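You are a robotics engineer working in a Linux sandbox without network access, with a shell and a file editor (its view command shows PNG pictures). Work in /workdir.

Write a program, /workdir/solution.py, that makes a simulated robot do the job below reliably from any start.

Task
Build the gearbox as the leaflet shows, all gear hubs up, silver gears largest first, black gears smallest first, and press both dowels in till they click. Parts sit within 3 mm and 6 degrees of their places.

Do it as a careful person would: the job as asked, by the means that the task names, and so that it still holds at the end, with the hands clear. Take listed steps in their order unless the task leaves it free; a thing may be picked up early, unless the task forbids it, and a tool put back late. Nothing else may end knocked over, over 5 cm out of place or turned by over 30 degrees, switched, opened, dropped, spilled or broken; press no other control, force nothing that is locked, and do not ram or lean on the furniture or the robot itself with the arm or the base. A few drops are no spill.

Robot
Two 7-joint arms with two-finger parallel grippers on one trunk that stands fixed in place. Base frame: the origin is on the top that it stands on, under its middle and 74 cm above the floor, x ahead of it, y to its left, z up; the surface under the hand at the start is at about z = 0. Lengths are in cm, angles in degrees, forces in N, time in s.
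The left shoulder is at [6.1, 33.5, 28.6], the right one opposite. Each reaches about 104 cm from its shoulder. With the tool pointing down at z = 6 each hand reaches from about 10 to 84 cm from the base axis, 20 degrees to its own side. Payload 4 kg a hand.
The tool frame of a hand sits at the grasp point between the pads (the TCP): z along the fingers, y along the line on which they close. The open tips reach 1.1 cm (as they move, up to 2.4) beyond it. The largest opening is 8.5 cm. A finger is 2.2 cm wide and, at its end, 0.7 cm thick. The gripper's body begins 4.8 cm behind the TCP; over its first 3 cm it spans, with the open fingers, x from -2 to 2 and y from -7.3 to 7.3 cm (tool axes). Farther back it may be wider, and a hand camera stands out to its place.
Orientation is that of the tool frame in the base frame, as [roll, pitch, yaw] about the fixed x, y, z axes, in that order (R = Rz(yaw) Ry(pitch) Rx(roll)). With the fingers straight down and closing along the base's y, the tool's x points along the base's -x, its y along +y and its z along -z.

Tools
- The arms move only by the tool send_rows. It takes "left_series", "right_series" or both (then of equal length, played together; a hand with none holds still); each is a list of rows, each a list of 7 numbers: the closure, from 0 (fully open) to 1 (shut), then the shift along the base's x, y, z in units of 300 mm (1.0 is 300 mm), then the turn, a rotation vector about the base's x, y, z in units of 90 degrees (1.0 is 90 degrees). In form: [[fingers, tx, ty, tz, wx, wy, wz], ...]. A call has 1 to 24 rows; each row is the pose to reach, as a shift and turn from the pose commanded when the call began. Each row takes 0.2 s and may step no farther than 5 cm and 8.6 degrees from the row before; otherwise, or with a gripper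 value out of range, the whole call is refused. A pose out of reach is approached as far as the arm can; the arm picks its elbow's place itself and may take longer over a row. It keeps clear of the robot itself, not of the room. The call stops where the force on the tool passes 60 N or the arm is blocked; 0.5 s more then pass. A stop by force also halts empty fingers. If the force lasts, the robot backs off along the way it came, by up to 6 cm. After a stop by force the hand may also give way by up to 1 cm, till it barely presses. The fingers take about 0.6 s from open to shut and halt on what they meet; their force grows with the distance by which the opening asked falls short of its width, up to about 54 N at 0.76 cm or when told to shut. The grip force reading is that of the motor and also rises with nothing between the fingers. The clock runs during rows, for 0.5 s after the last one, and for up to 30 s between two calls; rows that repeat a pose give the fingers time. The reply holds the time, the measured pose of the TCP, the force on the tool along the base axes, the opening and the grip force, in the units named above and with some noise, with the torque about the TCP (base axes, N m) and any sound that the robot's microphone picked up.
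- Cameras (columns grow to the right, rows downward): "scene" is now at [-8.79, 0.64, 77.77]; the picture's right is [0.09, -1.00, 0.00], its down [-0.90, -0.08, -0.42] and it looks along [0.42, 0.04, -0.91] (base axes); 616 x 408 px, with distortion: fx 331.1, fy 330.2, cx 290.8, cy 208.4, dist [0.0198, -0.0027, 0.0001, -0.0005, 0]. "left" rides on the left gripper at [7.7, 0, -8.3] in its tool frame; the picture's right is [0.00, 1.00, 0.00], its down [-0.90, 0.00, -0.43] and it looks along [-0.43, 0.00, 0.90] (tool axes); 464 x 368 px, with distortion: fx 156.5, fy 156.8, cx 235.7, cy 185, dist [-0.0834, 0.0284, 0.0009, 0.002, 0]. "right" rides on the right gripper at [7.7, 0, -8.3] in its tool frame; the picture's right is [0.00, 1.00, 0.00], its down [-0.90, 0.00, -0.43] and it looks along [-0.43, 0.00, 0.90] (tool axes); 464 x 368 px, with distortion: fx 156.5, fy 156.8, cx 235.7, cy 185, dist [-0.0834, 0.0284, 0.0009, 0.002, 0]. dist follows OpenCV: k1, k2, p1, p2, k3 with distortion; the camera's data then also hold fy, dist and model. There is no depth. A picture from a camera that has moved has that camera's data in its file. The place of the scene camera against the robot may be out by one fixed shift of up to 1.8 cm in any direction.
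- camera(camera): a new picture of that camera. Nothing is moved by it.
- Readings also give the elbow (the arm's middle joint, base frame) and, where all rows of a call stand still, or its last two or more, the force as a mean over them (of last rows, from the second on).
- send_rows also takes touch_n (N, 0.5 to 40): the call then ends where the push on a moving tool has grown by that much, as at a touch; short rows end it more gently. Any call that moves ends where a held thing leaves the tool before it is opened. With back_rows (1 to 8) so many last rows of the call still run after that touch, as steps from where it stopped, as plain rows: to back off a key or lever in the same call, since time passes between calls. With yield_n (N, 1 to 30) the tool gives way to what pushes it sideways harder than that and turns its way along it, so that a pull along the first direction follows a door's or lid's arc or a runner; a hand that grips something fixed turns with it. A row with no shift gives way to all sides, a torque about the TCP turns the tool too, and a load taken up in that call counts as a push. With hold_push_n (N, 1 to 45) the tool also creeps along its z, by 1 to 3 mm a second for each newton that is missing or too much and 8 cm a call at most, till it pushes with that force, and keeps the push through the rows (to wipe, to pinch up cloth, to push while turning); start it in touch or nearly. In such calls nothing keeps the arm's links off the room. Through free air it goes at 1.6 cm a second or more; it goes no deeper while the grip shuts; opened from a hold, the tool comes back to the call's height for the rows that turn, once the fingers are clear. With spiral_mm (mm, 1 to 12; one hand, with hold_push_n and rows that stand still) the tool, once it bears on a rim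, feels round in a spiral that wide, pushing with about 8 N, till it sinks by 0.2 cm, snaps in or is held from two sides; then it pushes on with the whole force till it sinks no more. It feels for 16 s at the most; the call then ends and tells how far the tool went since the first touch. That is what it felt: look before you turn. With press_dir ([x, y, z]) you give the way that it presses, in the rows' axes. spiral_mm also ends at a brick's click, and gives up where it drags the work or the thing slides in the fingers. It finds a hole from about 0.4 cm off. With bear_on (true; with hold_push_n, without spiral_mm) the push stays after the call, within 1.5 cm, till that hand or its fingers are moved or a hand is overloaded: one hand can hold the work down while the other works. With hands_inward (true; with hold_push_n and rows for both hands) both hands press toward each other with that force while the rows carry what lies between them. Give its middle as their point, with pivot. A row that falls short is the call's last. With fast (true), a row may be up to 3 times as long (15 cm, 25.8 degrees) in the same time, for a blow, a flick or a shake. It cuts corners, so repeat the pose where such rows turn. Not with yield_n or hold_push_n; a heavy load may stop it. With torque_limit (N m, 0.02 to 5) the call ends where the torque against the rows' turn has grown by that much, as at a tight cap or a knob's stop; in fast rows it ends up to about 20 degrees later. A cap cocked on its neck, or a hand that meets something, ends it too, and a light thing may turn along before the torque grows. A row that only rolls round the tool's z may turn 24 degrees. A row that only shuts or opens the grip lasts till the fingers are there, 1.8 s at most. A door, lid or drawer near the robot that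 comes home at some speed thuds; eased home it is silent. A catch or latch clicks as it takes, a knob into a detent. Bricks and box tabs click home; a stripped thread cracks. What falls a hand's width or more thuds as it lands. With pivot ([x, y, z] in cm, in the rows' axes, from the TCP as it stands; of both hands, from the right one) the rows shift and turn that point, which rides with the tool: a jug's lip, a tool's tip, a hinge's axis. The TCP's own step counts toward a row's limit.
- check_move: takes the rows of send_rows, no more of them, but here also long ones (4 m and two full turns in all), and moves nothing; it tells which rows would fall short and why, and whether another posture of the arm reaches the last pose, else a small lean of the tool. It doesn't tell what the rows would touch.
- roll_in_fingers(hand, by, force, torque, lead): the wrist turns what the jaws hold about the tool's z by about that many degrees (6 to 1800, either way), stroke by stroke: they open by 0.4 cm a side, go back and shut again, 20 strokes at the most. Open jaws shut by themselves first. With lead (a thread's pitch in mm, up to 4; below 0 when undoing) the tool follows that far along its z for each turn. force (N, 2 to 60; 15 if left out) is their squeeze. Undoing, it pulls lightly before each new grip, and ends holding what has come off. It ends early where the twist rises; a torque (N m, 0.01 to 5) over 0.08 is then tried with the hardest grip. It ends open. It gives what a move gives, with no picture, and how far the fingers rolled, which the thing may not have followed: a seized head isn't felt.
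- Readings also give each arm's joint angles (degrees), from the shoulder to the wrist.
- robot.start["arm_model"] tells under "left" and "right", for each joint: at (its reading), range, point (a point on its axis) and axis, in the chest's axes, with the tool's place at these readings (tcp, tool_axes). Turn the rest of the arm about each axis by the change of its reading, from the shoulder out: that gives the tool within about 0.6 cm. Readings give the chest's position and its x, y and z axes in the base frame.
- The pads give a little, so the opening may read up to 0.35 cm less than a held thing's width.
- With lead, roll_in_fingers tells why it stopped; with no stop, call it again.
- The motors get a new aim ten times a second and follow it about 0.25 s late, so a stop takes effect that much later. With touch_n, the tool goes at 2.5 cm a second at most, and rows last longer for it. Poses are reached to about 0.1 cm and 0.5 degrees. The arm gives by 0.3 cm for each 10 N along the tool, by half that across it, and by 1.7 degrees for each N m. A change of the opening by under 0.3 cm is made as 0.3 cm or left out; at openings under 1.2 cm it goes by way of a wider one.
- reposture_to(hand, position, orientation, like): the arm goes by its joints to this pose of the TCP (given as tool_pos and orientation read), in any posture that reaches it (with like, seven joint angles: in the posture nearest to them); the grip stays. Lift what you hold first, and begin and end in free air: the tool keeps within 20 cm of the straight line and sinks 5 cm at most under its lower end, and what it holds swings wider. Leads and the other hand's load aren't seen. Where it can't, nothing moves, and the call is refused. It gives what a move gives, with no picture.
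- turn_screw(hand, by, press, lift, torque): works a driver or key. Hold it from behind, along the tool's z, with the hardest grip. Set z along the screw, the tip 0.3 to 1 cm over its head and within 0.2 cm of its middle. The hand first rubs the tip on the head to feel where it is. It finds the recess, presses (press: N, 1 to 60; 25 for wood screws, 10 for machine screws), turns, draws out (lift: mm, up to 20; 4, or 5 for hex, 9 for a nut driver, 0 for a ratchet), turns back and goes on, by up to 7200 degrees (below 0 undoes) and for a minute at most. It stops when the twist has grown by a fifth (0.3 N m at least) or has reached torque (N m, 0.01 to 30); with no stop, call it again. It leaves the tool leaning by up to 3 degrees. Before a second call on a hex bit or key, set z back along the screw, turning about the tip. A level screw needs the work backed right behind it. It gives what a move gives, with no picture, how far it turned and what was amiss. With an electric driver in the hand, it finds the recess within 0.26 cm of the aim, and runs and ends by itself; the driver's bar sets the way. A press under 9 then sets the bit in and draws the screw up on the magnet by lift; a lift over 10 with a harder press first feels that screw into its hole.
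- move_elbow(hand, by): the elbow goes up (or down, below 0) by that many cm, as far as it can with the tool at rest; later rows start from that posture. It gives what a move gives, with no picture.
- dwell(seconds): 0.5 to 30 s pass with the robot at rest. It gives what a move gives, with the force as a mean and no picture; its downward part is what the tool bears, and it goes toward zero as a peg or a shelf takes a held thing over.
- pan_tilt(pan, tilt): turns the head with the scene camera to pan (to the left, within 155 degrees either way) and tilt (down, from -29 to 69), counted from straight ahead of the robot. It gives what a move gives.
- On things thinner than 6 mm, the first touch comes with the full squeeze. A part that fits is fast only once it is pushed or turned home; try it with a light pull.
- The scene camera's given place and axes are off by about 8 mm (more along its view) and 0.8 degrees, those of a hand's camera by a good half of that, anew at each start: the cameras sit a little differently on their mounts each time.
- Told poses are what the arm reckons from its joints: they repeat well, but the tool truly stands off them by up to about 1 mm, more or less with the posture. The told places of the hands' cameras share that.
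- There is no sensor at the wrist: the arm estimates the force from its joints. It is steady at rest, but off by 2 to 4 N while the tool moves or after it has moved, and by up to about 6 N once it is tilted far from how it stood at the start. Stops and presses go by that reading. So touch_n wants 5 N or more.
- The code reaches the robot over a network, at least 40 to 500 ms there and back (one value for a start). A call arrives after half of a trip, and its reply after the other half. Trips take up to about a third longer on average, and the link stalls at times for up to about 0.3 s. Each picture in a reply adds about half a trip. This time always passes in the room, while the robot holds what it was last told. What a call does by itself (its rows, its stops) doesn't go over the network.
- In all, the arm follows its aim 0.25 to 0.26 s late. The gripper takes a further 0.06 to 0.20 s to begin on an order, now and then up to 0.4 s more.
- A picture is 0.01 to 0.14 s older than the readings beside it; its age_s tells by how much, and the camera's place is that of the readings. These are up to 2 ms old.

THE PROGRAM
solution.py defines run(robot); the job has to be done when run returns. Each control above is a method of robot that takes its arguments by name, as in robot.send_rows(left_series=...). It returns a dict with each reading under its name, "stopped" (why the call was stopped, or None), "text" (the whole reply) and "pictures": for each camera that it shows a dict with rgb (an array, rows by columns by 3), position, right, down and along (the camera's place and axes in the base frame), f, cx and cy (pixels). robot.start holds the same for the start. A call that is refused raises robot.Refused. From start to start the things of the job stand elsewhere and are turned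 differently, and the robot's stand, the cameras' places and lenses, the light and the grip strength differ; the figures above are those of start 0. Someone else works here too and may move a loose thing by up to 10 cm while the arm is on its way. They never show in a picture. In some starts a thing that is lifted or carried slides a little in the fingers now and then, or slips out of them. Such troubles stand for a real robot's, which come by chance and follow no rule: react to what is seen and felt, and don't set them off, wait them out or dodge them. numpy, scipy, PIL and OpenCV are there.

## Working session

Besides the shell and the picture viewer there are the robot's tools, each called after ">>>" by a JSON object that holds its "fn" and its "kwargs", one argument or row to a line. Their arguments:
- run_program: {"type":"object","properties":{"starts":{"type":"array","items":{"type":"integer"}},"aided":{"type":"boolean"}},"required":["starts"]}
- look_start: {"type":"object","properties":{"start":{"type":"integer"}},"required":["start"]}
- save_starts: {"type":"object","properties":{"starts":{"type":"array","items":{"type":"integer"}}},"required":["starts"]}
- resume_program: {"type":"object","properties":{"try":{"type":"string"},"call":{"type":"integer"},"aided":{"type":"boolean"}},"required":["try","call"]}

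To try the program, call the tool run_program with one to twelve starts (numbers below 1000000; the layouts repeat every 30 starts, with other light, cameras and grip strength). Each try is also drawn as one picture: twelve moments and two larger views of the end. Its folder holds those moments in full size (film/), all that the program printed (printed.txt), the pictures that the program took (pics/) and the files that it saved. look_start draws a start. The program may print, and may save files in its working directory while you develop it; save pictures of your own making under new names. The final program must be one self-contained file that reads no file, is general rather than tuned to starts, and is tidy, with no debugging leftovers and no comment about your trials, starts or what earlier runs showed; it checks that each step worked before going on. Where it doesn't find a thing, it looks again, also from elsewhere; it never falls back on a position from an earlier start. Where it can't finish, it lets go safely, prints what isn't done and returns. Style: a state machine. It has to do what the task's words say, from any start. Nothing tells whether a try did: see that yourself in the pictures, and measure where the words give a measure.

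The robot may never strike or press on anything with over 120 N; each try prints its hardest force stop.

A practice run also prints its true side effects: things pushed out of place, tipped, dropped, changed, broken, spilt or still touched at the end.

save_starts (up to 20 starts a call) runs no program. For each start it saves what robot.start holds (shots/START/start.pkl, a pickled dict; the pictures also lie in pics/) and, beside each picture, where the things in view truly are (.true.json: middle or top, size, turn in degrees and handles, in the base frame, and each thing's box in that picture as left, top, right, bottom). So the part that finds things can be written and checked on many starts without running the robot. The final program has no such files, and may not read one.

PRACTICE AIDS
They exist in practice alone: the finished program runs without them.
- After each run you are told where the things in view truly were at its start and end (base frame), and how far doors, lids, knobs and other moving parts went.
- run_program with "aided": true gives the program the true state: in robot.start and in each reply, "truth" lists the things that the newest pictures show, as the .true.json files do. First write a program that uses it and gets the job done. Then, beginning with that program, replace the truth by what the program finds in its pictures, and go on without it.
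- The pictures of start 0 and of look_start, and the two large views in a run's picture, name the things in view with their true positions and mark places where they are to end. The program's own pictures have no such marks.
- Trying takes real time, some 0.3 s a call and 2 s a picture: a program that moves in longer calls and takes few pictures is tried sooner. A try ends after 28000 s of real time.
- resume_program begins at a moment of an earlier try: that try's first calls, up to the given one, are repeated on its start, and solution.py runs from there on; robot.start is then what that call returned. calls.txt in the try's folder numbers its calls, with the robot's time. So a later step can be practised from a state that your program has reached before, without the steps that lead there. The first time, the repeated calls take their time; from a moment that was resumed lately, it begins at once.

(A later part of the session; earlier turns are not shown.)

```bash
cd /workdir && cat src/c_view.py src/d_arm.py
```

```text
# ---------------------------------------------------------------- pictures

MAT = (0.27, 0.37, 0.29)     # the green mat's colour; every picture is balanced on it


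class View:
    """A hand camera's picture, with what is needed to look up points of the room in it."""

    def __init__(self, picture, pose, gap, correction):
        left, _, right = np.linalg.svd(np.array([picture["right"], picture["down"], picture["along"]], float).T)
        self.told = np.array(picture["position"], float), left @ right
        self.focal = np.array([picture["f"], picture["fy"]], float)
        self.middle = np.array([picture["cx"], picture["cy"]], float)
        self.dist = picture["dist"]
        self.pose, self.gap = pose, gap
        self.rgb = cv2.GaussianBlur(np.asarray(picture["rgb"], np.float32) / 255, (0, 0), 0.6)
        self.grey = self.rgb.mean(2)
        tone = np.log(self.rgb + 0.03)
        hue = np.stack([tone[..., 1] - tone[..., 0], tone[..., 1] - tone[..., 2]], -1)
        green = (hue[..., 0] > 0.1) & (hue[..., 1] > 0.05) & (self.grey > 0.12)
        self.mat = np.median(self.rgb[green], 0) if green.sum() > 500 else np.array(MAT)
        mat_hue = np.log((self.mat[1] + 0.03) / (self.mat[[0, 2]] + 0.03))
        self.oddness = (np.linalg.norm(hue - mat_hue, axis=-1) / np.linalg.norm(mat_hue)).astype(np.float32)
        self.colour = (self.rgb * MAT / self.mat).astype(np.float32)
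        self.features = self.colour + 2 * (self.colour - self.colour.mean(2, keepdims=True))
        self.correct(correction)

    def correct(self, correction):
        """Moves the camera on its mount by a shift and a turn in its own axes."""
        position, axes = self.told
        self.position, self.axes = position + axes @ correction[:3], axes @ turn(correction[3:])

    def project(self, points):
        local = (np.asarray(points, float) - self.position) @ self.axes
        depth = np.maximum(local[..., 2], 1e-3)
        x, y = np.clip(local[..., 0] / depth, -3, 3), np.clip(local[..., 1] / depth, -3, 3)
        k1, k2, p1, p2, k3 = self.dist
        r2 = x * x + y * y
        radial = 1 + r2 * (k1 + r2 * (k2 + r2 * k3))
        bent = np.stack([x * radial + 2 * p1 * x * y + p2 * (r2 + 2 * x * x),
                         y * radial + 2 * p2 * x * y + p1 * (r2 + 2 * y * y)], -1)
        return bent * self.focal + self.middle

    def sample(self, image, pixels):
        flat = np.asarray(pixels, np.float32).reshape(-1, 2)
        padded = np.resize(flat, (-(-len(flat) // 256), 256, 2))
        values = cv2.remap(image, padded, None, cv2.INTER_LINEAR, borderMode=cv2.BORDER_REPLICATE)
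        return values.reshape(-1, *image.shape[2:])[:len(flat)].reshape(pixels.shape[:-1] + image.shape[2:])

    def in_picture(self, pixels):
        rows, columns = self.grey.shape
        return ((pixels > 3) & (pixels < (columns - 4, rows - 4))).all(-1)

    def beside_hand(self, points):
        """Which points show in the part of the picture that the gripper never covers."""
        pixels = self.project(points)
        x, y = np.moveaxis((pixels - self.middle) / self.focal, -1, 0)
        return self.in_picture(pixels) & (y < 0.1 + 0.45 * np.maximum(np.abs(x) - 0.45 - self.gap / 25, 0))

    def behind_hand(self, points):
        """Which points the gripper hides, or are out of the picture."""
        position, axes = self.pose
        start, eye = (points - position) @ axes, (self.position - position) @ axes
        hidden = ~self.in_picture(self.project(points))
        for corners, half_width in hand_prisms(self.gap):
            sides = np.roll(corners, -1, 0) - corners
            normals = unit(np.c_[np.zeros(len(sides)), sides[:, 1], -sides[:, 0]])
            limits = (normals[:, 1:] * corners).sum(1)
            normals, limits = np.r_[normals, [[1, 0, 0], [-1, 0, 0]]], np.r_[limits, half_width, half_width] + 0.12
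            room, rate = limits - start @ normals.T, (eye - start) @ normals.T
            crossing = room / np.where(np.abs(rate) < 1e-9, 1e-9, rate)
            enters, leaves = np.where(rate < 0, crossing, 0).max(-1), np.where(rate >= 0, crossing, 1).min(-1)
            hidden |= np.maximum(enters, 0) < np.minimum(leaves, 1)
        return hidden

    def cm_per_pixel(self, point):
        return float((point - self.position) @ self.axes[:, 2]) / self.focal[0]


def find_case(view):
    """The case's frame, from the bright rim and the dark rings of its seats, and how well they match."""
    scale, reach = 4, 22
    ground = lattice(np.arange(-5, 75, 1 / scale), np.arange(-50, 50, 1 / scale), [RIM_Z]).reshape(80 * scale, -1, 3)
    image = np.log(view.sample(view.grey, view.project(ground)) + 0.05)
    ridges = np.clip(image - cv2.GaussianBlur(image, (0, 0), 2.5), -0.25, 0.25) * view.beside_hand(ground)
    best = (-1.0, None)
    for yaw in np.arange(-60, 60, 1.5):
        def cell(points):
            return np.round(((np.array(points) @ rot_z(yaw)[:2, :2].T)[..., ::-1] + reach) * scale * 16).astype(np.int32)
        drawing = np.zeros((2 * reach * scale,) * 2, np.uint8)
        cv2.polylines(drawing, [cell(RIM)], True, 255, 1, cv2.LINE_AA, 4)
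        for middle, darker, brighter in MARKS:
            radius = brighter + 0.3 if brighter > darker else (brighter + darker) / 2
            cv2.circle(drawing, cell(middle[:2]).tolist(), round(radius * scale * 16), 255, 1, cv2.LINE_AA, 4)
        drawing = cv2.GaussianBlur(drawing.astype(np.float32), (0, 0), 0.8)
        drawing -= cv2.GaussianBlur(drawing, (0, 0), 2.5)
        match = cv2.matchTemplate(ridges.astype(np.float32), drawing / drawing.clip(0).sum(), cv2.TM_CCORR)
        _, score, _, (column, row) = cv2.minMaxLoc(match)
        if score > best[0]:
            best = score, Frame(at_height(ground[row, column] + reach, 0), yaw)
    return best


def mark_contrast(view, mark, middles):
    """How clearly the picture shows this mark of the case at each of the middles."""
    _, darker, brighter = mark
    step = 0.8 * view.cm_per_pixel(middles[0])
    rings = np.stack([circle(r) for r in (darker - step, darker + step, brighter + step, max(brighter - step, 0))])
    grey = view.sample(view.grey, view.project(middles[:, None, None] + rings))
    rise = np.concatenate([grey[:, 0] - grey[:, 1], grey[:, 2] - grey[:, 3]], 1)
    return (rise / np.sqrt(np.abs(rise) + 0.02)).mean(1)


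def sight_marks(view, case, reach=1.2):
    """Pairs of a mark's place on the case and its pixel, for the marks that the picture shows clearly."""
    marks = [mark for mark in MARKS if view.beside_hand(case.to_base(mark[0] + circle(mark[1]))).all()]
    shifts = lattice(*[np.arange(-reach, reach + 0.01, 0.1)] * 2, [0])
    total = sum(mark_contrast(view, mark, case.to_base(mark[0]) + shifts) for mark in marks)
    sights = []
    for mark in marks:
        middle = case.to_base(mark[0]) + shifts[np.argmax(total)]
        for step in (0.06, 0.012):
            middles = middle + lattice(*[np.arange(-6, 7) * step] * 2, [0])
            contrast = mark_contrast(view, mark, middles)
            middle = middles[np.argmax(contrast)]
        if contrast.max() > 0.1:
            sights.append((mark[0], view.project(middle)))
    return sights


def calibrate(views, case, correction):
    """Fits the case's frame and the camera's true seat on its mount; also gives the typical miss in pixels."""
    sights = [(view, *map(np.array, zip(*found))) for view in views if len(found := sight_marks(view, case)) > 3]
    if len(sights) < 3:
        return case, correction, math.inf

    def misses(x):
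        for view in views:
            view.correct(x[3:])
        frame = Frame(at_height(x, 0), x[2])
        return np.concatenate([(view.project(frame.to_base(places)) - pixels).ravel() for view, places, pixels in sights])

    x = least_squares(lambda x: np.r_[misses(x) / 0.4, x[3:] / 0.5], np.r_[case.origin[:2], case.yaw, correction],
                      loss="soft_l1").x
    return Frame(at_height(x, 0), x[2]), x[3:], float(np.median(np.abs(misses(x))))


def edge_match(view, pieces, width):
    """How strongly the colour changes across pieces of edge (..., piece, point, 3): 0 for none, up to 1."""
    pixels = view.project(pieces)
    along = unit(np.gradient(pixels, axis=-2))
    step = width * np.stack([along[..., 1], -along[..., 0]], -1)
    change = (view.sample(view.features, pixels + step) - view.sample(view.features, pixels - step)).mean(-2)
    strength = np.linalg.norm(change, axis=-1)
    return strength / (strength + 0.25)


def fit(part, views, freedoms, hidden=None):
    """The part shifted and turned till its edges lie on those in the pictures, and how well they then match.

    Each freedom is a shift and a turn (six numbers): the most by which the part may be off in that way.
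    """
    freedoms, score = np.array(freedoms, float), 0.0
    pixel = min(view.cm_per_pixel(part.middle) for view in views)
    lever = math.hypot(part.kind.length / 2, part.kind.radius)
    spans = (np.linalg.norm(freedoms[:, :3], axis=1) + np.radians(np.linalg.norm(freedoms[:, 3:], axis=1)) * lever) / pixel
    most = {1: 40, 2: 14, 3: 6}.get(len(freedoms), 2)
    while True:
        counts = np.clip(np.ceil(spans), 3 if most > 2 else 2, most)
        moves = lattice(*[np.arange(-n, n + 1) / n for n in counts]) @ freedoms
        rotations, total, count = turn(moves[:, 3:]), 0, 0
        for view in views:
            pieces = part.edges(view.position)
            pieces = pieces[~view.behind_hand(pieces).any(1)]
            if hidden is not None:
                pieces = pieces[~hidden(pieces, view.position).any(1)]
            if len(pieces):
                placed = (pieces - part.middle).reshape(-1, 3) @ rotations.transpose(0, 2, 1) + part.middle + moves[:, None, :3]
                width = max(1.0, 0.7 * (spans / counts).max())
                total += edge_match(view, placed.reshape(len(moves), *pieces.shape), width).sum(1)
                count += len(pieces)
        if count < 5:
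            return part, 0.0
        best = np.argmax(total)
        part, score = part.moved(moves[best, :3], rotations[best]), float(total[best] / count)
        if (spans / counts).max() < 0.2:
            return part, score
        shrink = np.minimum(1.3 / counts, 0.6)
        freedoms, spans = freedoms * shrink[:, None], spans * shrink


def slide(direction, by):
    return np.r_[np.array(direction) * by, 0, 0, 0]


def swivel(axis, by):
    return np.r_[0, 0, 0, np.array(axis) * by]


def on_table(by):
    return [slide((1, 0, 0), by), slide((0, 1, 0), by)]


# ---------------------------------------------------------------- arms

class Mishap(Exception):
    """A step did not go as planned."""


class Dropped(Mishap):
    """The part has left the fingers."""


class Arm:
    """One arm with its gripper and camera. A pose is a pair of the grasp point and the tool's axes."""

    def __init__(self, robot, side):
        self.robot, self.side = robot, side
        self.sign = 1 if side == "left" else -1
        self.shoulder = np.array([6.1, 33.4 * self.sign, 28.6])
        self.correction = np.zeros(6)
        self.closure = 0.0
        self.read(robot.start)
        self.aim = self.pose

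    def read(self, reply):
        def value(name):
            return reply[f"{self.side}_{name}"]
        self.position = np.array(value("tool_pos"), float)
        self.axes = Rotation.from_euler("xyz", value("orientation"), degrees=True).as_matrix()
        self.pose = self.position, self.axes
        self.force = np.array(value("ft_force"), float)
        self.gap = value("finger_gap")
        self.angles = value("joint angles")
        self.text = reply.get("text") or ""

    def look(self):
        return View(self.robot.camera(camera=self.side)["pictures"][self.side], self.pose, self.gap, self.correction)

    def joints(self, pose):
        """The joint angles for a pose with the elbow on top, or None where it is out of reach."""
        upper, fore = 42.1, 31.4
        wrist = pose[0] - 30.95 * pose[1][:, 2] - self.shoulder
        bend = (wrist @ wrist - upper ** 2 - fore ** 2) / (2 * upper * fore)
        if abs(bend) > 1:
            return None
        elbow = math.acos(bend)
        lift = (math.atan2(math.hypot(wrist[0], wrist[1]), wrist[2])
                - math.atan2(fore * math.sin(elbow), upper + fore * bend))
        hand = (rot_z(heading(wrist)) @ rot_y(math.degrees(lift + elbow))).T @ pose[1] @ rot_z(180)
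        return np.array([-self.sign * heading(wrist), math.degrees(lift), 0, math.degrees(elbow),
                         self.sign * heading(hand[:, 2]), math.degrees(math.acos(np.clip(hand[2, 2], -1, 1))),
                         self.sign * heading((-hand[2, 0], hand[2, 1]))])

    def strain(self, pose):
        """How near a pose is to the joints' ends: 0 at ease, 1 or more out of bounds."""
        angles = self.joints(pose)
        if angles is None:
            return math.inf
        return max(abs(angles[0]) / 150, abs(angles[3] - 84) / 57, abs(angles[4]) / 100, abs(angles[5] - 64) / 46,
                   abs(angles[6]) / 145)

    def follow(self, path, hold=1, **options):
        """Goes through the poses; True where a touch, a push or a search ended the move."""
        path = list(path) + [path[-1]] * hold
        while path:
            (position, axes), rows, last = self.aim, [], np.zeros(6)
            while path and len(rows) < 24 and np.linalg.norm(last[3:]) < 150:
                row = np.r_[path[0][0] - position, Rotation.from_matrix(path[0][1] @ axes.T).as_rotvec(degrees=True)]
                steps = math.ceil(max(np.linalg.norm(row[:3] - last[:3]) / 4.5, np.linalg.norm(row[3:] - last[3:]) / 8.4))
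                if steps > 1:
                    row = last + (row - last) / steps
                else:
                    path.pop(0)
                rows.append([self.closure, *map(float, row[:3] / 30), *map(float, row[3:] / 90)])
                last = row
            reply = self.robot.send_rows(**{f"{self.side}_series": rows}, **options)
            self.read(reply)
            self.aim = position + last[:3], turn(last[3:]) @ axes
            stopped, short = reply["stopped"], "out of reach" in self.text
            if stopped or short or "hold_push_n" in options:
                self.aim = self.position - 0.03 * self.force[2] * UP * bool(options), self.axes
                if stopped and "left the tool" in stopped:
                    raise Dropped("it slipped out of the fingers")
                if short or not options:
                    raise Mishap(f"the {self.side} arm stopped short: {stopped or 'out of reach'}")
                return True
        return False

    def go(self, pose, hold=1, **options):
        return self.follow([pose], hold, **options)

    def shift(self, by, hold=1, **options):
        return self.go((self.aim[0] + by, self.aim[1]), hold, **options)

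    def settle(self, pose):
        """Goes to a pose in free air and takes out what the readings still differ by."""
        self.go(pose, hold=3)
        self.aim = self.pose
        if np.linalg.norm(self.position - pose[0]) > 0.04:
            self.go(pose, hold=2)
        self.aim = pose

    def grip(self, gap):
        """Sets the opening; 0 is the hardest grip."""
        self.closure = float(np.clip(1 - gap / WIDEST, 0, 1))
        self.go(self.aim, hold=2)

    def polar(self, pose):
        """A pose as its bearing and distance from the shoulder, its height, the hand's turn on that bearing and its lean."""
        position, axes = pose
        bearing, yaw = heading(position - self.shoulder), heading((axes[1, 1], -axes[0, 1]))
        along = rot_z(-yaw) @ axes[:, 2]
        return np.array([bearing, apart(position, self.shoulder), position[2], wrap(yaw - bearing + 180),
                         heading((-along[2], along[0]))])

    def arc(self, start, end):
        """Poses from one to another that swing round the shoulder, so that the wrist never winds up."""
        a, b = self.polar(start), self.polar(end)
        d = b - a
        count = math.ceil(max(1, np.linalg.norm([math.radians(d[0]) * max(a[1], b[1]), d[1], d[2]]) / 3.5,
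                              math.hypot(d[0] + d[3], d[4]) / 7.5))
        return [(at_height(self.shoulder + rot_z(bearing)[:, 0] * distance, z), facing(twist + bearing - 180, lean))
                for bearing, distance, z, twist, lean in np.linspace(a, b, count + 1)[1:]]

    def reposture(self, pose):
        """Goes to a pose by the joints and puts the elbow on top."""
        orientation = Rotation.from_matrix(pose[1]).as_euler("xyz", degrees=True)
        self.read(self.robot.reposture_to(hand=self.side, position=pose[0].tolist(), orientation=orientation.tolist(),
                                          like=self.joints(pose).tolist()))
        self.aim = self.pose

    def station(self, x, y, z, yaw, lean=0):
        """A pose given for the left arm, mirrored for the right one."""
        return np.array([x, y * self.sign, z], float), facing(yaw * self.sign, lean)
```

```bash
cd /workdir && cat src/e_room.py && cat dev.py rec.py t.py survey_t.py tab.py
```

```text
# ---------------------------------------------------------------- the table

CELL, CORNER = 0.2, np.array([-12.0, -80.0])
GRID = lattice(CORNER[0] + CELL * np.arange(480), CORNER[1] + CELL * np.arange(800), [0]).reshape(480, 800, 3)
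TALL = 27.0
# Brightness (as a logarithm), red over green and green over blue, with the picture balanced on the mat.
TINTS = {"silver": (-0.55, -0.01, 0.04), "black": (-1.4, -0.04, -0.01), "brass": (-1.0, 0.24, 0.7),
         "orange": (-0.8, 0.33, 0.2)}


def cells(points):
    index = np.round((points[..., :2] - CORNER) / CELL).astype(int)
    return np.clip(index[..., 0], 0, GRID.shape[0] - 1), np.clip(index[..., 1], 0, GRID.shape[1] - 1)


def footprint(frame, outline):
    corners = frame.to_base([(x, y, 0) for x, y, *_ in outline])
    drawn = np.round((corners[:, :2] - CORNER)[:, ::-1] / CELL * 16).astype(np.int32)
    return cv2.fillPoly(np.zeros(GRID.shape[:2], np.uint8), [drawn], 1, shift=4)


def disc(radius):
    reach = np.arange(-round(radius / CELL), round(radius / CELL) + 1) * CELL
    return (np.hypot(*np.meshgrid(reach, reach)) < radius + CELL / 2).astype(np.uint8)


def rectangle(length, width):
    return [(x * length / 2, y * width / 2) for x, y in ((-1, -1), (1, -1), (1, 1), (-1, 1))]


def section(views, z):
    """For each cell at this height, how unlike the mat it looks in the picture where it looks most like it."""
    least = np.full(GRID.shape[:2], 9, np.float32)
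    for view in views:
        near = np.linalg.norm(GRID + UP * z - view.position, axis=-1) < 48
        points = GRID[near] + UP * z
        oddness = view.sample(view.oddness, view.project(points))
        least[near] = np.minimum(least[near], np.where(view.beside_hand(points), oddness, 9))
    return least


def find_rack(views):
    """The wooden rack's frame, or None."""
    solid = cv2.resize((section(views, RACK_SIZE[2]) > 0.4).astype(np.float32), None, fx=0.5, fy=0.5,
                       interpolation=cv2.INTER_AREA)
    around = lattice(*[np.arange(-32, 33) * 2 * CELL] * 2, [0]).reshape(65, 65, 3)
    best = (0.6, None)
    for yaw in range(0, 180, 2):
        outside = (np.abs(around @ rot_z(yaw))[..., :2] - np.array(RACK_SIZE[:2]) / 2).max(-1)
        inner, outer = (-1.2 < outside) & (outside < 0), (0 < outside) & (outside < 1.2)
        match = cv2.matchTemplate(solid, (inner / inner.sum() - outer / outer.sum()).astype(np.float32), cv2.TM_CCORR)
        _, score, _, (column, row) = cv2.minMaxLoc(match)
        if score > best[0]:
            best = score, Frame(GRID[2 * (row + 32), 2 * (column + 32)] + (CELL / 2, CELL / 2, 0), yaw)
    return best[1]


def face_points(part, eye):
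    """Points on the part at which the eye sees its own colour."""
    kind = part.kind
    if kind.form in ("shaft", "dowel"):
        return np.array([part.at(height) for height in np.linspace(0.2, 0.95, 12) * kind.length])
    radii = (0.95, max(kind.radius - 0.5, 1.1))
    face = np.concatenate([circle(radius, 1.0 * ((eye - part.middle) @ part.axis > 0)) for radius in radii])
    return part.foot + face @ np.array([*part.across(UP), part.axis])


def off_colour(part, views):
    """How far the colour at the part's place is from that of its kind; about 1 between two kinds."""
    seen = [np.median(view.sample(view.colour, view.project(face_points(part, view.position))), 0) for view in views]
    red, green, blue = tone = np.log(np.array(seen) + 0.02).mean(0)
    return float(np.linalg.norm((np.array([tone.mean(), red - green, green - blue]) - TINTS[part.kind.colour])
                                / (1.0, 0.3, 0.3)))


def freedoms_of(part, by):
    """The ways in which a part at rest may be off its guessed place."""
    on_end = abs(part.axis[2]) > 0.9
    return on_table(by) + ([] if on_end else [swivel(UP, 40 / part.kind.length + 2)])


def nearest_views(views, point, count=3):
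    showing = [view for view in views if view.beside_hand(point)]
    return sorted(showing, key=lambda view: np.linalg.norm(view.position - point))[:count]


class Room:
    """What stands where on the table, as a survey has shown it and as the work has changed it since."""

    def __init__(self, views, case, fitted):
        self.views, self.case, self.fitted = views, case, fitted
        self.rack = find_rack(views)
        self.oddness = section(views, 1.0)
        known = cv2.dilate(footprint(case, PLATE), disc(0.2))
        if self.rack:
            known |= footprint(self.rack, rectangle(RACK_SIZE[0] + 0.8, RACK_SIZE[1] + 0.8))
        solid = (self.oddness > 0.27).astype(np.uint8) & ~known
        bulky = cv2.dilate(cv2.morphologyEx(solid, cv2.MORPH_OPEN, np.ones((25, 25), np.uint8)), disc(0.6))
        self.small = cv2.morphologyEx(solid & ~bulky, cv2.MORPH_OPEN, np.ones((2, 2), np.uint8))
        self.fixed = self.fixed_heights(bulky)
        self.loose = []

    def fixed_heights(self, bulky):
        case, local = self.case, self.case.to_local(GRID)
        beyond = (bulky > 0) & (local[..., 0] > 10) & (np.abs(local[..., 1]) < 58)
        leaflet = beyond & (np.abs(local[..., 1] - 4) < 32)
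        heights = np.where(beyond, TALL, 4.0 * bulky)
        heights[leaflet] = np.minimum(1.8 * CELL * np.cumsum(leaflet, 0), TALL)[leaflet]
        rim = footprint(case, RIM)
        layers = [(footprint(case, PLATE), PLATE_Z), (rim, SEAT_Z), (cv2.morphologyEx(rim, cv2.MORPH_GRADIENT, disc(0.25)), RIM_Z),
                  (rim & (np.abs(local[..., 1] - 7.2) < 0.3), RIM_Z)]
        layers += [(footprint(case, circle(0.68) + (*middle, 0)), z) for places, z in ((BOLTS, 1.4), (LUGS, RIM_Z))
                   for middle in places]
        layers += [(footprint(case, circle(1.04) + (*PLACES[name], 0)), BOSS_Z) for name in ("near boss", "far boss")]
        layers += [(footprint(Frame(np.array([6.0, y, 0]), 0), circle(4.8)), TALL) for y in (-33, 33)]
        layers.append((footprint(Frame(np.array([-3.0, 0, 0]), 0), rectangle(14, 7)), TALL))
        if self.rack:
            layers.append((footprint(self.rack, rectangle(*RACK_SIZE[:2])), RACK_SIZE[2]))
        for mask, z in layers:
            heights = np.maximum(heights, mask * z)
        return heights.astype(np.float32)

    def guesses(self, kinds):
        """For each thing that may be a part, the ways in which one of the kinds could be resting there."""
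        rings = [kind for kind in kinds if kind.form not in ("shaft", "dowel")]
        rods = [kind for kind in kinds if kind not in rings]
        rest = cv2.morphologyEx(self.small, cv2.MORPH_CLOSE, disc(0.2))
        for outline in cv2.findContours(rest, cv2.RETR_EXTERNAL, cv2.CHAIN_APPROX_SIMPLE)[0]:
            cv2.fillPoly(rest, [outline], 1)
        while True:
            _, radius, _, (column, row) = cv2.minMaxLoc(cv2.distanceTransform(rest, cv2.DIST_L2, 5) * CELL)
            if radius < 1.2:
                break
            cv2.circle(rest, (column, row), round((radius + 0.45) / CELL), 0, -1)
            yield [standing(kind, GRID[row, column]) for kind in rings if abs(kind.radius - radius) < 0.75]
        count, labels = cv2.connectedComponents(rest)
        for points in (GRID[labels == label] for label in range(1, count)):
            if len(points) * CELL ** 2 < 0.4:
                continue
            along = np.linalg.svd(points - points.mean(0), full_matrices=False)[2][0]
            reach = (points - points.mean(0)) @ along
            middle, length = points.mean(0) + along * (reach.min() + reach.max()) / 2, np.ptp(reach)
            yield ([lying(kind, middle, heading(along * way)) for kind in rods if abs(kind.length - length) < 2
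                    for way in ((1, -1) if kind.form == "shaft" else (1,))]
                   + [standing(kind, middle) for kind in rods if length < 3.2])
        if self.rack:
            for x in (-8, -3, 3, 8):
                yield [standing(kind, self.rack.to_base((x, 0, 0.7))) for kind in rods if kind.form == "shaft"]

    def judge(self, guess):
        """The guess fitted to the pictures, and how badly it matches them."""
        views = nearest_views(self.views, guess.middle)
        if not views:
            return guess, math.inf
        part, score = fit(guess, views, freedoms_of(guess, 0.8))
        return part, 0.15 * off_colour(part, views) - score

    def find_parts(self, kinds):
        """Decides which of the things seen is which part."""
        things = []
        for guesses in self.guesses({replace(kind, place="") for kind in kinds}):
            best = {}
            for part, cost in map(self.judge, guesses):
                if cost < best.get(part.kind.name, (None, 0.0))[1]:
                    best[part.kind.name] = part, cost
            things.append(best)
        costs = np.array([[thing.get(kind.name, (None, 0.0))[1] for thing in things] for kind in kinds])
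        self.loose = [replace(things[j][kinds[i].name][0], kind=kinds[i])
                      for i, j in zip(*linear_sum_assignment(costs)) if costs[i, j] < -0.12]
        return things

    def seat(self, kind, case=None):
        """The part in its place in the case."""
        return Part(kind, (case or self.case).to_base((*PLACES[kind.place], kind.seated)), UP)

    def heights(self, without=None):
        heights = self.fixed.copy()
        for part in self.loose + [self.seat(kind) for kind in self.fitted]:
            if part is not without:
                skin = part.skin(0.18)
                np.maximum.at(heights, cells(skin), skin[:, 2])
        return Heights(heights)


class Heights:
    """How high things stand at each place, and so whether a hand is clear of them."""
    MARGINS = (0.2, 0.4, 0.8, 1.6)

    def __init__(self, heights):
        self.bare = heights
        self.grown = [cv2.dilate(heights, disc(margin)) for margin in self.MARGINS]

    def headroom(self, points, level):
        """How far the points could go straight down and still keep that level's margin."""
        below = self.grown[level][cells(points)]
        return float((points[..., 2] - below - (below > 0) * self.MARGINS[level] * 0.4).min())

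    def tightness(self, points):
        """0 with ample room, more the closer the points come to anything, and infinite where they touch."""
        for level, cost in ((3, 0.0), (2, 0.7), (1, 2.0), (0, 6.0)):
            if self.headroom(points, level) > 0:
                return cost
        return math.inf


import glob,pickle,time,sys,os
exec(''.join(open(f).read() for f in sorted(glob.glob('/workdir/src/[a-g]_*.py'))))
np.set_printoptions(precision=2,suppress=True,linewidth=200)
from tab import things
def loadv(f):
    r=pickle.load(open(f,'rb')); h=list(r['pictures'])[0]; S=r['state']
    pose=np.array(S[h+'_tool_pos']),Rotation.from_euler('xyz',S[h+'_orientation'],degrees=True).as_matrix(); v=View(r['pictures'][h],pose,S[h+'_finger_gap'],np.zeros(6)); v.side=h; v.tag=r.get('tag'); v.truth=r.get('truth'); v.file=f; v.state=S
    v.pose=np.array(S[h+'_tool_pos']),Rotation.from_euler('xyz',S[h+'_orientation'],degrees=True).as_matrix()
    return v
def gam(im,g=.7): return np.ascontiguousarray((255*np.clip(im,0,1)**g).astype(np.uint8)[...,::-1])
def loadrun(d):
    V=[loadv(f) for f in sorted(glob.glob(d+'/p*.pkl'))]
    for v in V:
        o,y,c=pickle.load(open(f'{d}/{v.side}.cal','rb')); v.correct(c)
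    return V,Frame(o,y)


# ---- development recorder
import pickle as _pk, time as _time
np.set_printoptions(precision=2,suppress=True,linewidth=200)
class _Rec:
    def __init__(s,r): s.r=r; s.start=r.start; s.Refused=r.Refused; s.n=0; s.calls=0; s.last=r.start; s.truth=[]; s.tag=''
    def __getattr__(s,name):
        f=getattr(s.r,name)
        def call(**kw):
            r=f(**kw); s.calls+=1
            if name=='camera':
                s.n+=1; T=r.get('truth'); s.truth=(T['things'] if isinstance(T,dict) else T) or []
                _pk.dump(dict(pictures=r['pictures'],truth=s.truth,tag=s.tag,state={k:v for k,v in s.last.items() if k not in('pictures','truth')}),open('p%03d.pkl'%s.n,'wb'))
            elif name!='check_move':
                s.last=r
                h=kw.get('hand') or ('left' if 'left_series' in kw else 'right')
                ex=[l[:150] for l in r['text'].split('\n') if not l.startswith(('left_','right_','chest','head','time','left joints','right joints'))]
                with open('moves.txt','a') as o: print(s.calls,r['time'],s.tag,h[0],name[:4],{k:v for k,v in kw.items() if k in('touch_n','hold_push_n','spiral_mm')} or '',r[h+'_tool_pos'],[round(x) for x in r[h+'_orientation']],'F',r[h+'_ft_force'],'gap',r[h+'_finger_gap'],'j',[round(x) for x in r[h+'_joint angles']],ex or '',file=o)
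            return r
        return call
_run=run
def run(robot): _run(_Rec(robot))
from dev import *
out=[]
for s in (36,37,38,40,48,52):
    V,case=loadrun(f'runs/020_start{s}'); V=[v for v in V if v.tag!='cal']
    t0=time.time(); r=Room(V,case,[]); t1=time.time(); th=r.find_parts(KINDS); print(s,'time %.1f %.1f'%(t1-t0,time.time()-t1),len(r.loose),len(th),r.rack)
    T=things(s%30)
    for t in T:
        L=[p for p in r.loose if p.kind.name==t['name']]
        e=min([np.linalg.norm(p.middle-t['centre']) for p in L],default=99)
        if e>.35: print('   BAD',t['name'],t['centre'],round(e,2),[p.middle for p in L])
    own=[];marg=[];false=[]
    for b in th:
        if not b: continue
        l=sorted(b.values(),key=lambda x:x[1]); p=l[0][0]; t=min(T,key=lambda t:apart(t['centre'],p.middle))
        if apart(t['centre'],p.middle)>1: false.append((p.kind.name[:12],p.middle.round(0).tolist(),round(l[0][1],2)))
        else:
            c=b.get(t['name'],(0,0))[1]; o=min([x[1] for n,x in b.items() if n!=t['name']],default=0); own.append(f"{''.join(w[:2] for w in t['name'].split()[:2])}{c:.2f}/{o:.2f}".replace('-0.','.'))
    print('  ',*own); print('   false',false)
    H=r.heights().bare; out.append(cv2.resize(cv2.applyColorMap((np.sqrt(H/27)*255).astype(np.uint8)[::-1,::-1],cv2.COLORMAP_TURBO),None,fx=.6,fy=.6))
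cv2.imwrite('v/a.png',np.vstack([np.hstack(out[:3]),np.hstack(out[3:])]))
def run(robot):
    arms=[Arm(robot,s) for s in ('left','right')]
    for a in arms:
        a.go((at_height(a.position,36),a.axes)); a.reposture(a.station(30,58,32,215))
    for a in arms:
        a.grip(0)
        robot.tag='find'; a.follow(a.arc(a.aim,a.station(24,2,30,180)),hold=2); sc,case=find_case(a.look()); print(sc,case)
        vs=[]; robot.tag='cal'
        for x,y,z,yaw in ((0,3,22,90),(0,3,12,90),(0,3,13,20),(0,3,13,195)):
            R=facing(yaw*a.sign); p=case.to_base((x,y,z))-R[:,0]*4
            a.follow(a.arc(a.aim,(p,R)),hold=3); vs.append(a.look())
        a.shift(UP*9)
        c2,a.correction,e=calibrate(vs,case,a.correction); print(c2,a.correction,e)
        _pk.dump((c2.origin,c2.yaw,a.correction),open(a.side+'.cal','wb'))
        robot.tag='survey'
        for st in ((11,8,22,100),(26,2,22,180),(44,12,22,180),(46,42,22,180),(22,33,22,180,25),(30,52,22,215),(10,58,22,260,10)):
            a.follow(a.arc(a.aim,a.station(*st)),hold=2); a.look()
        a.follow(a.arc(a.aim,a.station(30,58,32,215)))
import json,pickle,collections
def things(s):
    out=[]
    for c in ['scene','left','right']:
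        d=json.load(open(f'shots/{s}/pics/000_{c}.true.json'))
        for t in d['things']:
            if not any(o['name']==t['name'] and o['centre']==t['centre'] for o in out): out.append(t)
    return out
if __name__=='__main__':
    by=collections.defaultdict(list)
    for s in range(30):
        T=things(s)
        print(s,len(T),end=' | ')
        for t in T: by[t['name']].append((s,t))
    print()
    for n,l in by.items():
        print(n, set(tuple(t['size']) for s,t in l), set(k for s,t in l for k in t))
        print('   ',' '.join(f"{s}:({t['centre'][0]:.0f},{t['centre'][1]:.0f}{'' if t['tilt']==0 else ',T%d'%t['tilt']})" for s,t in l))
```

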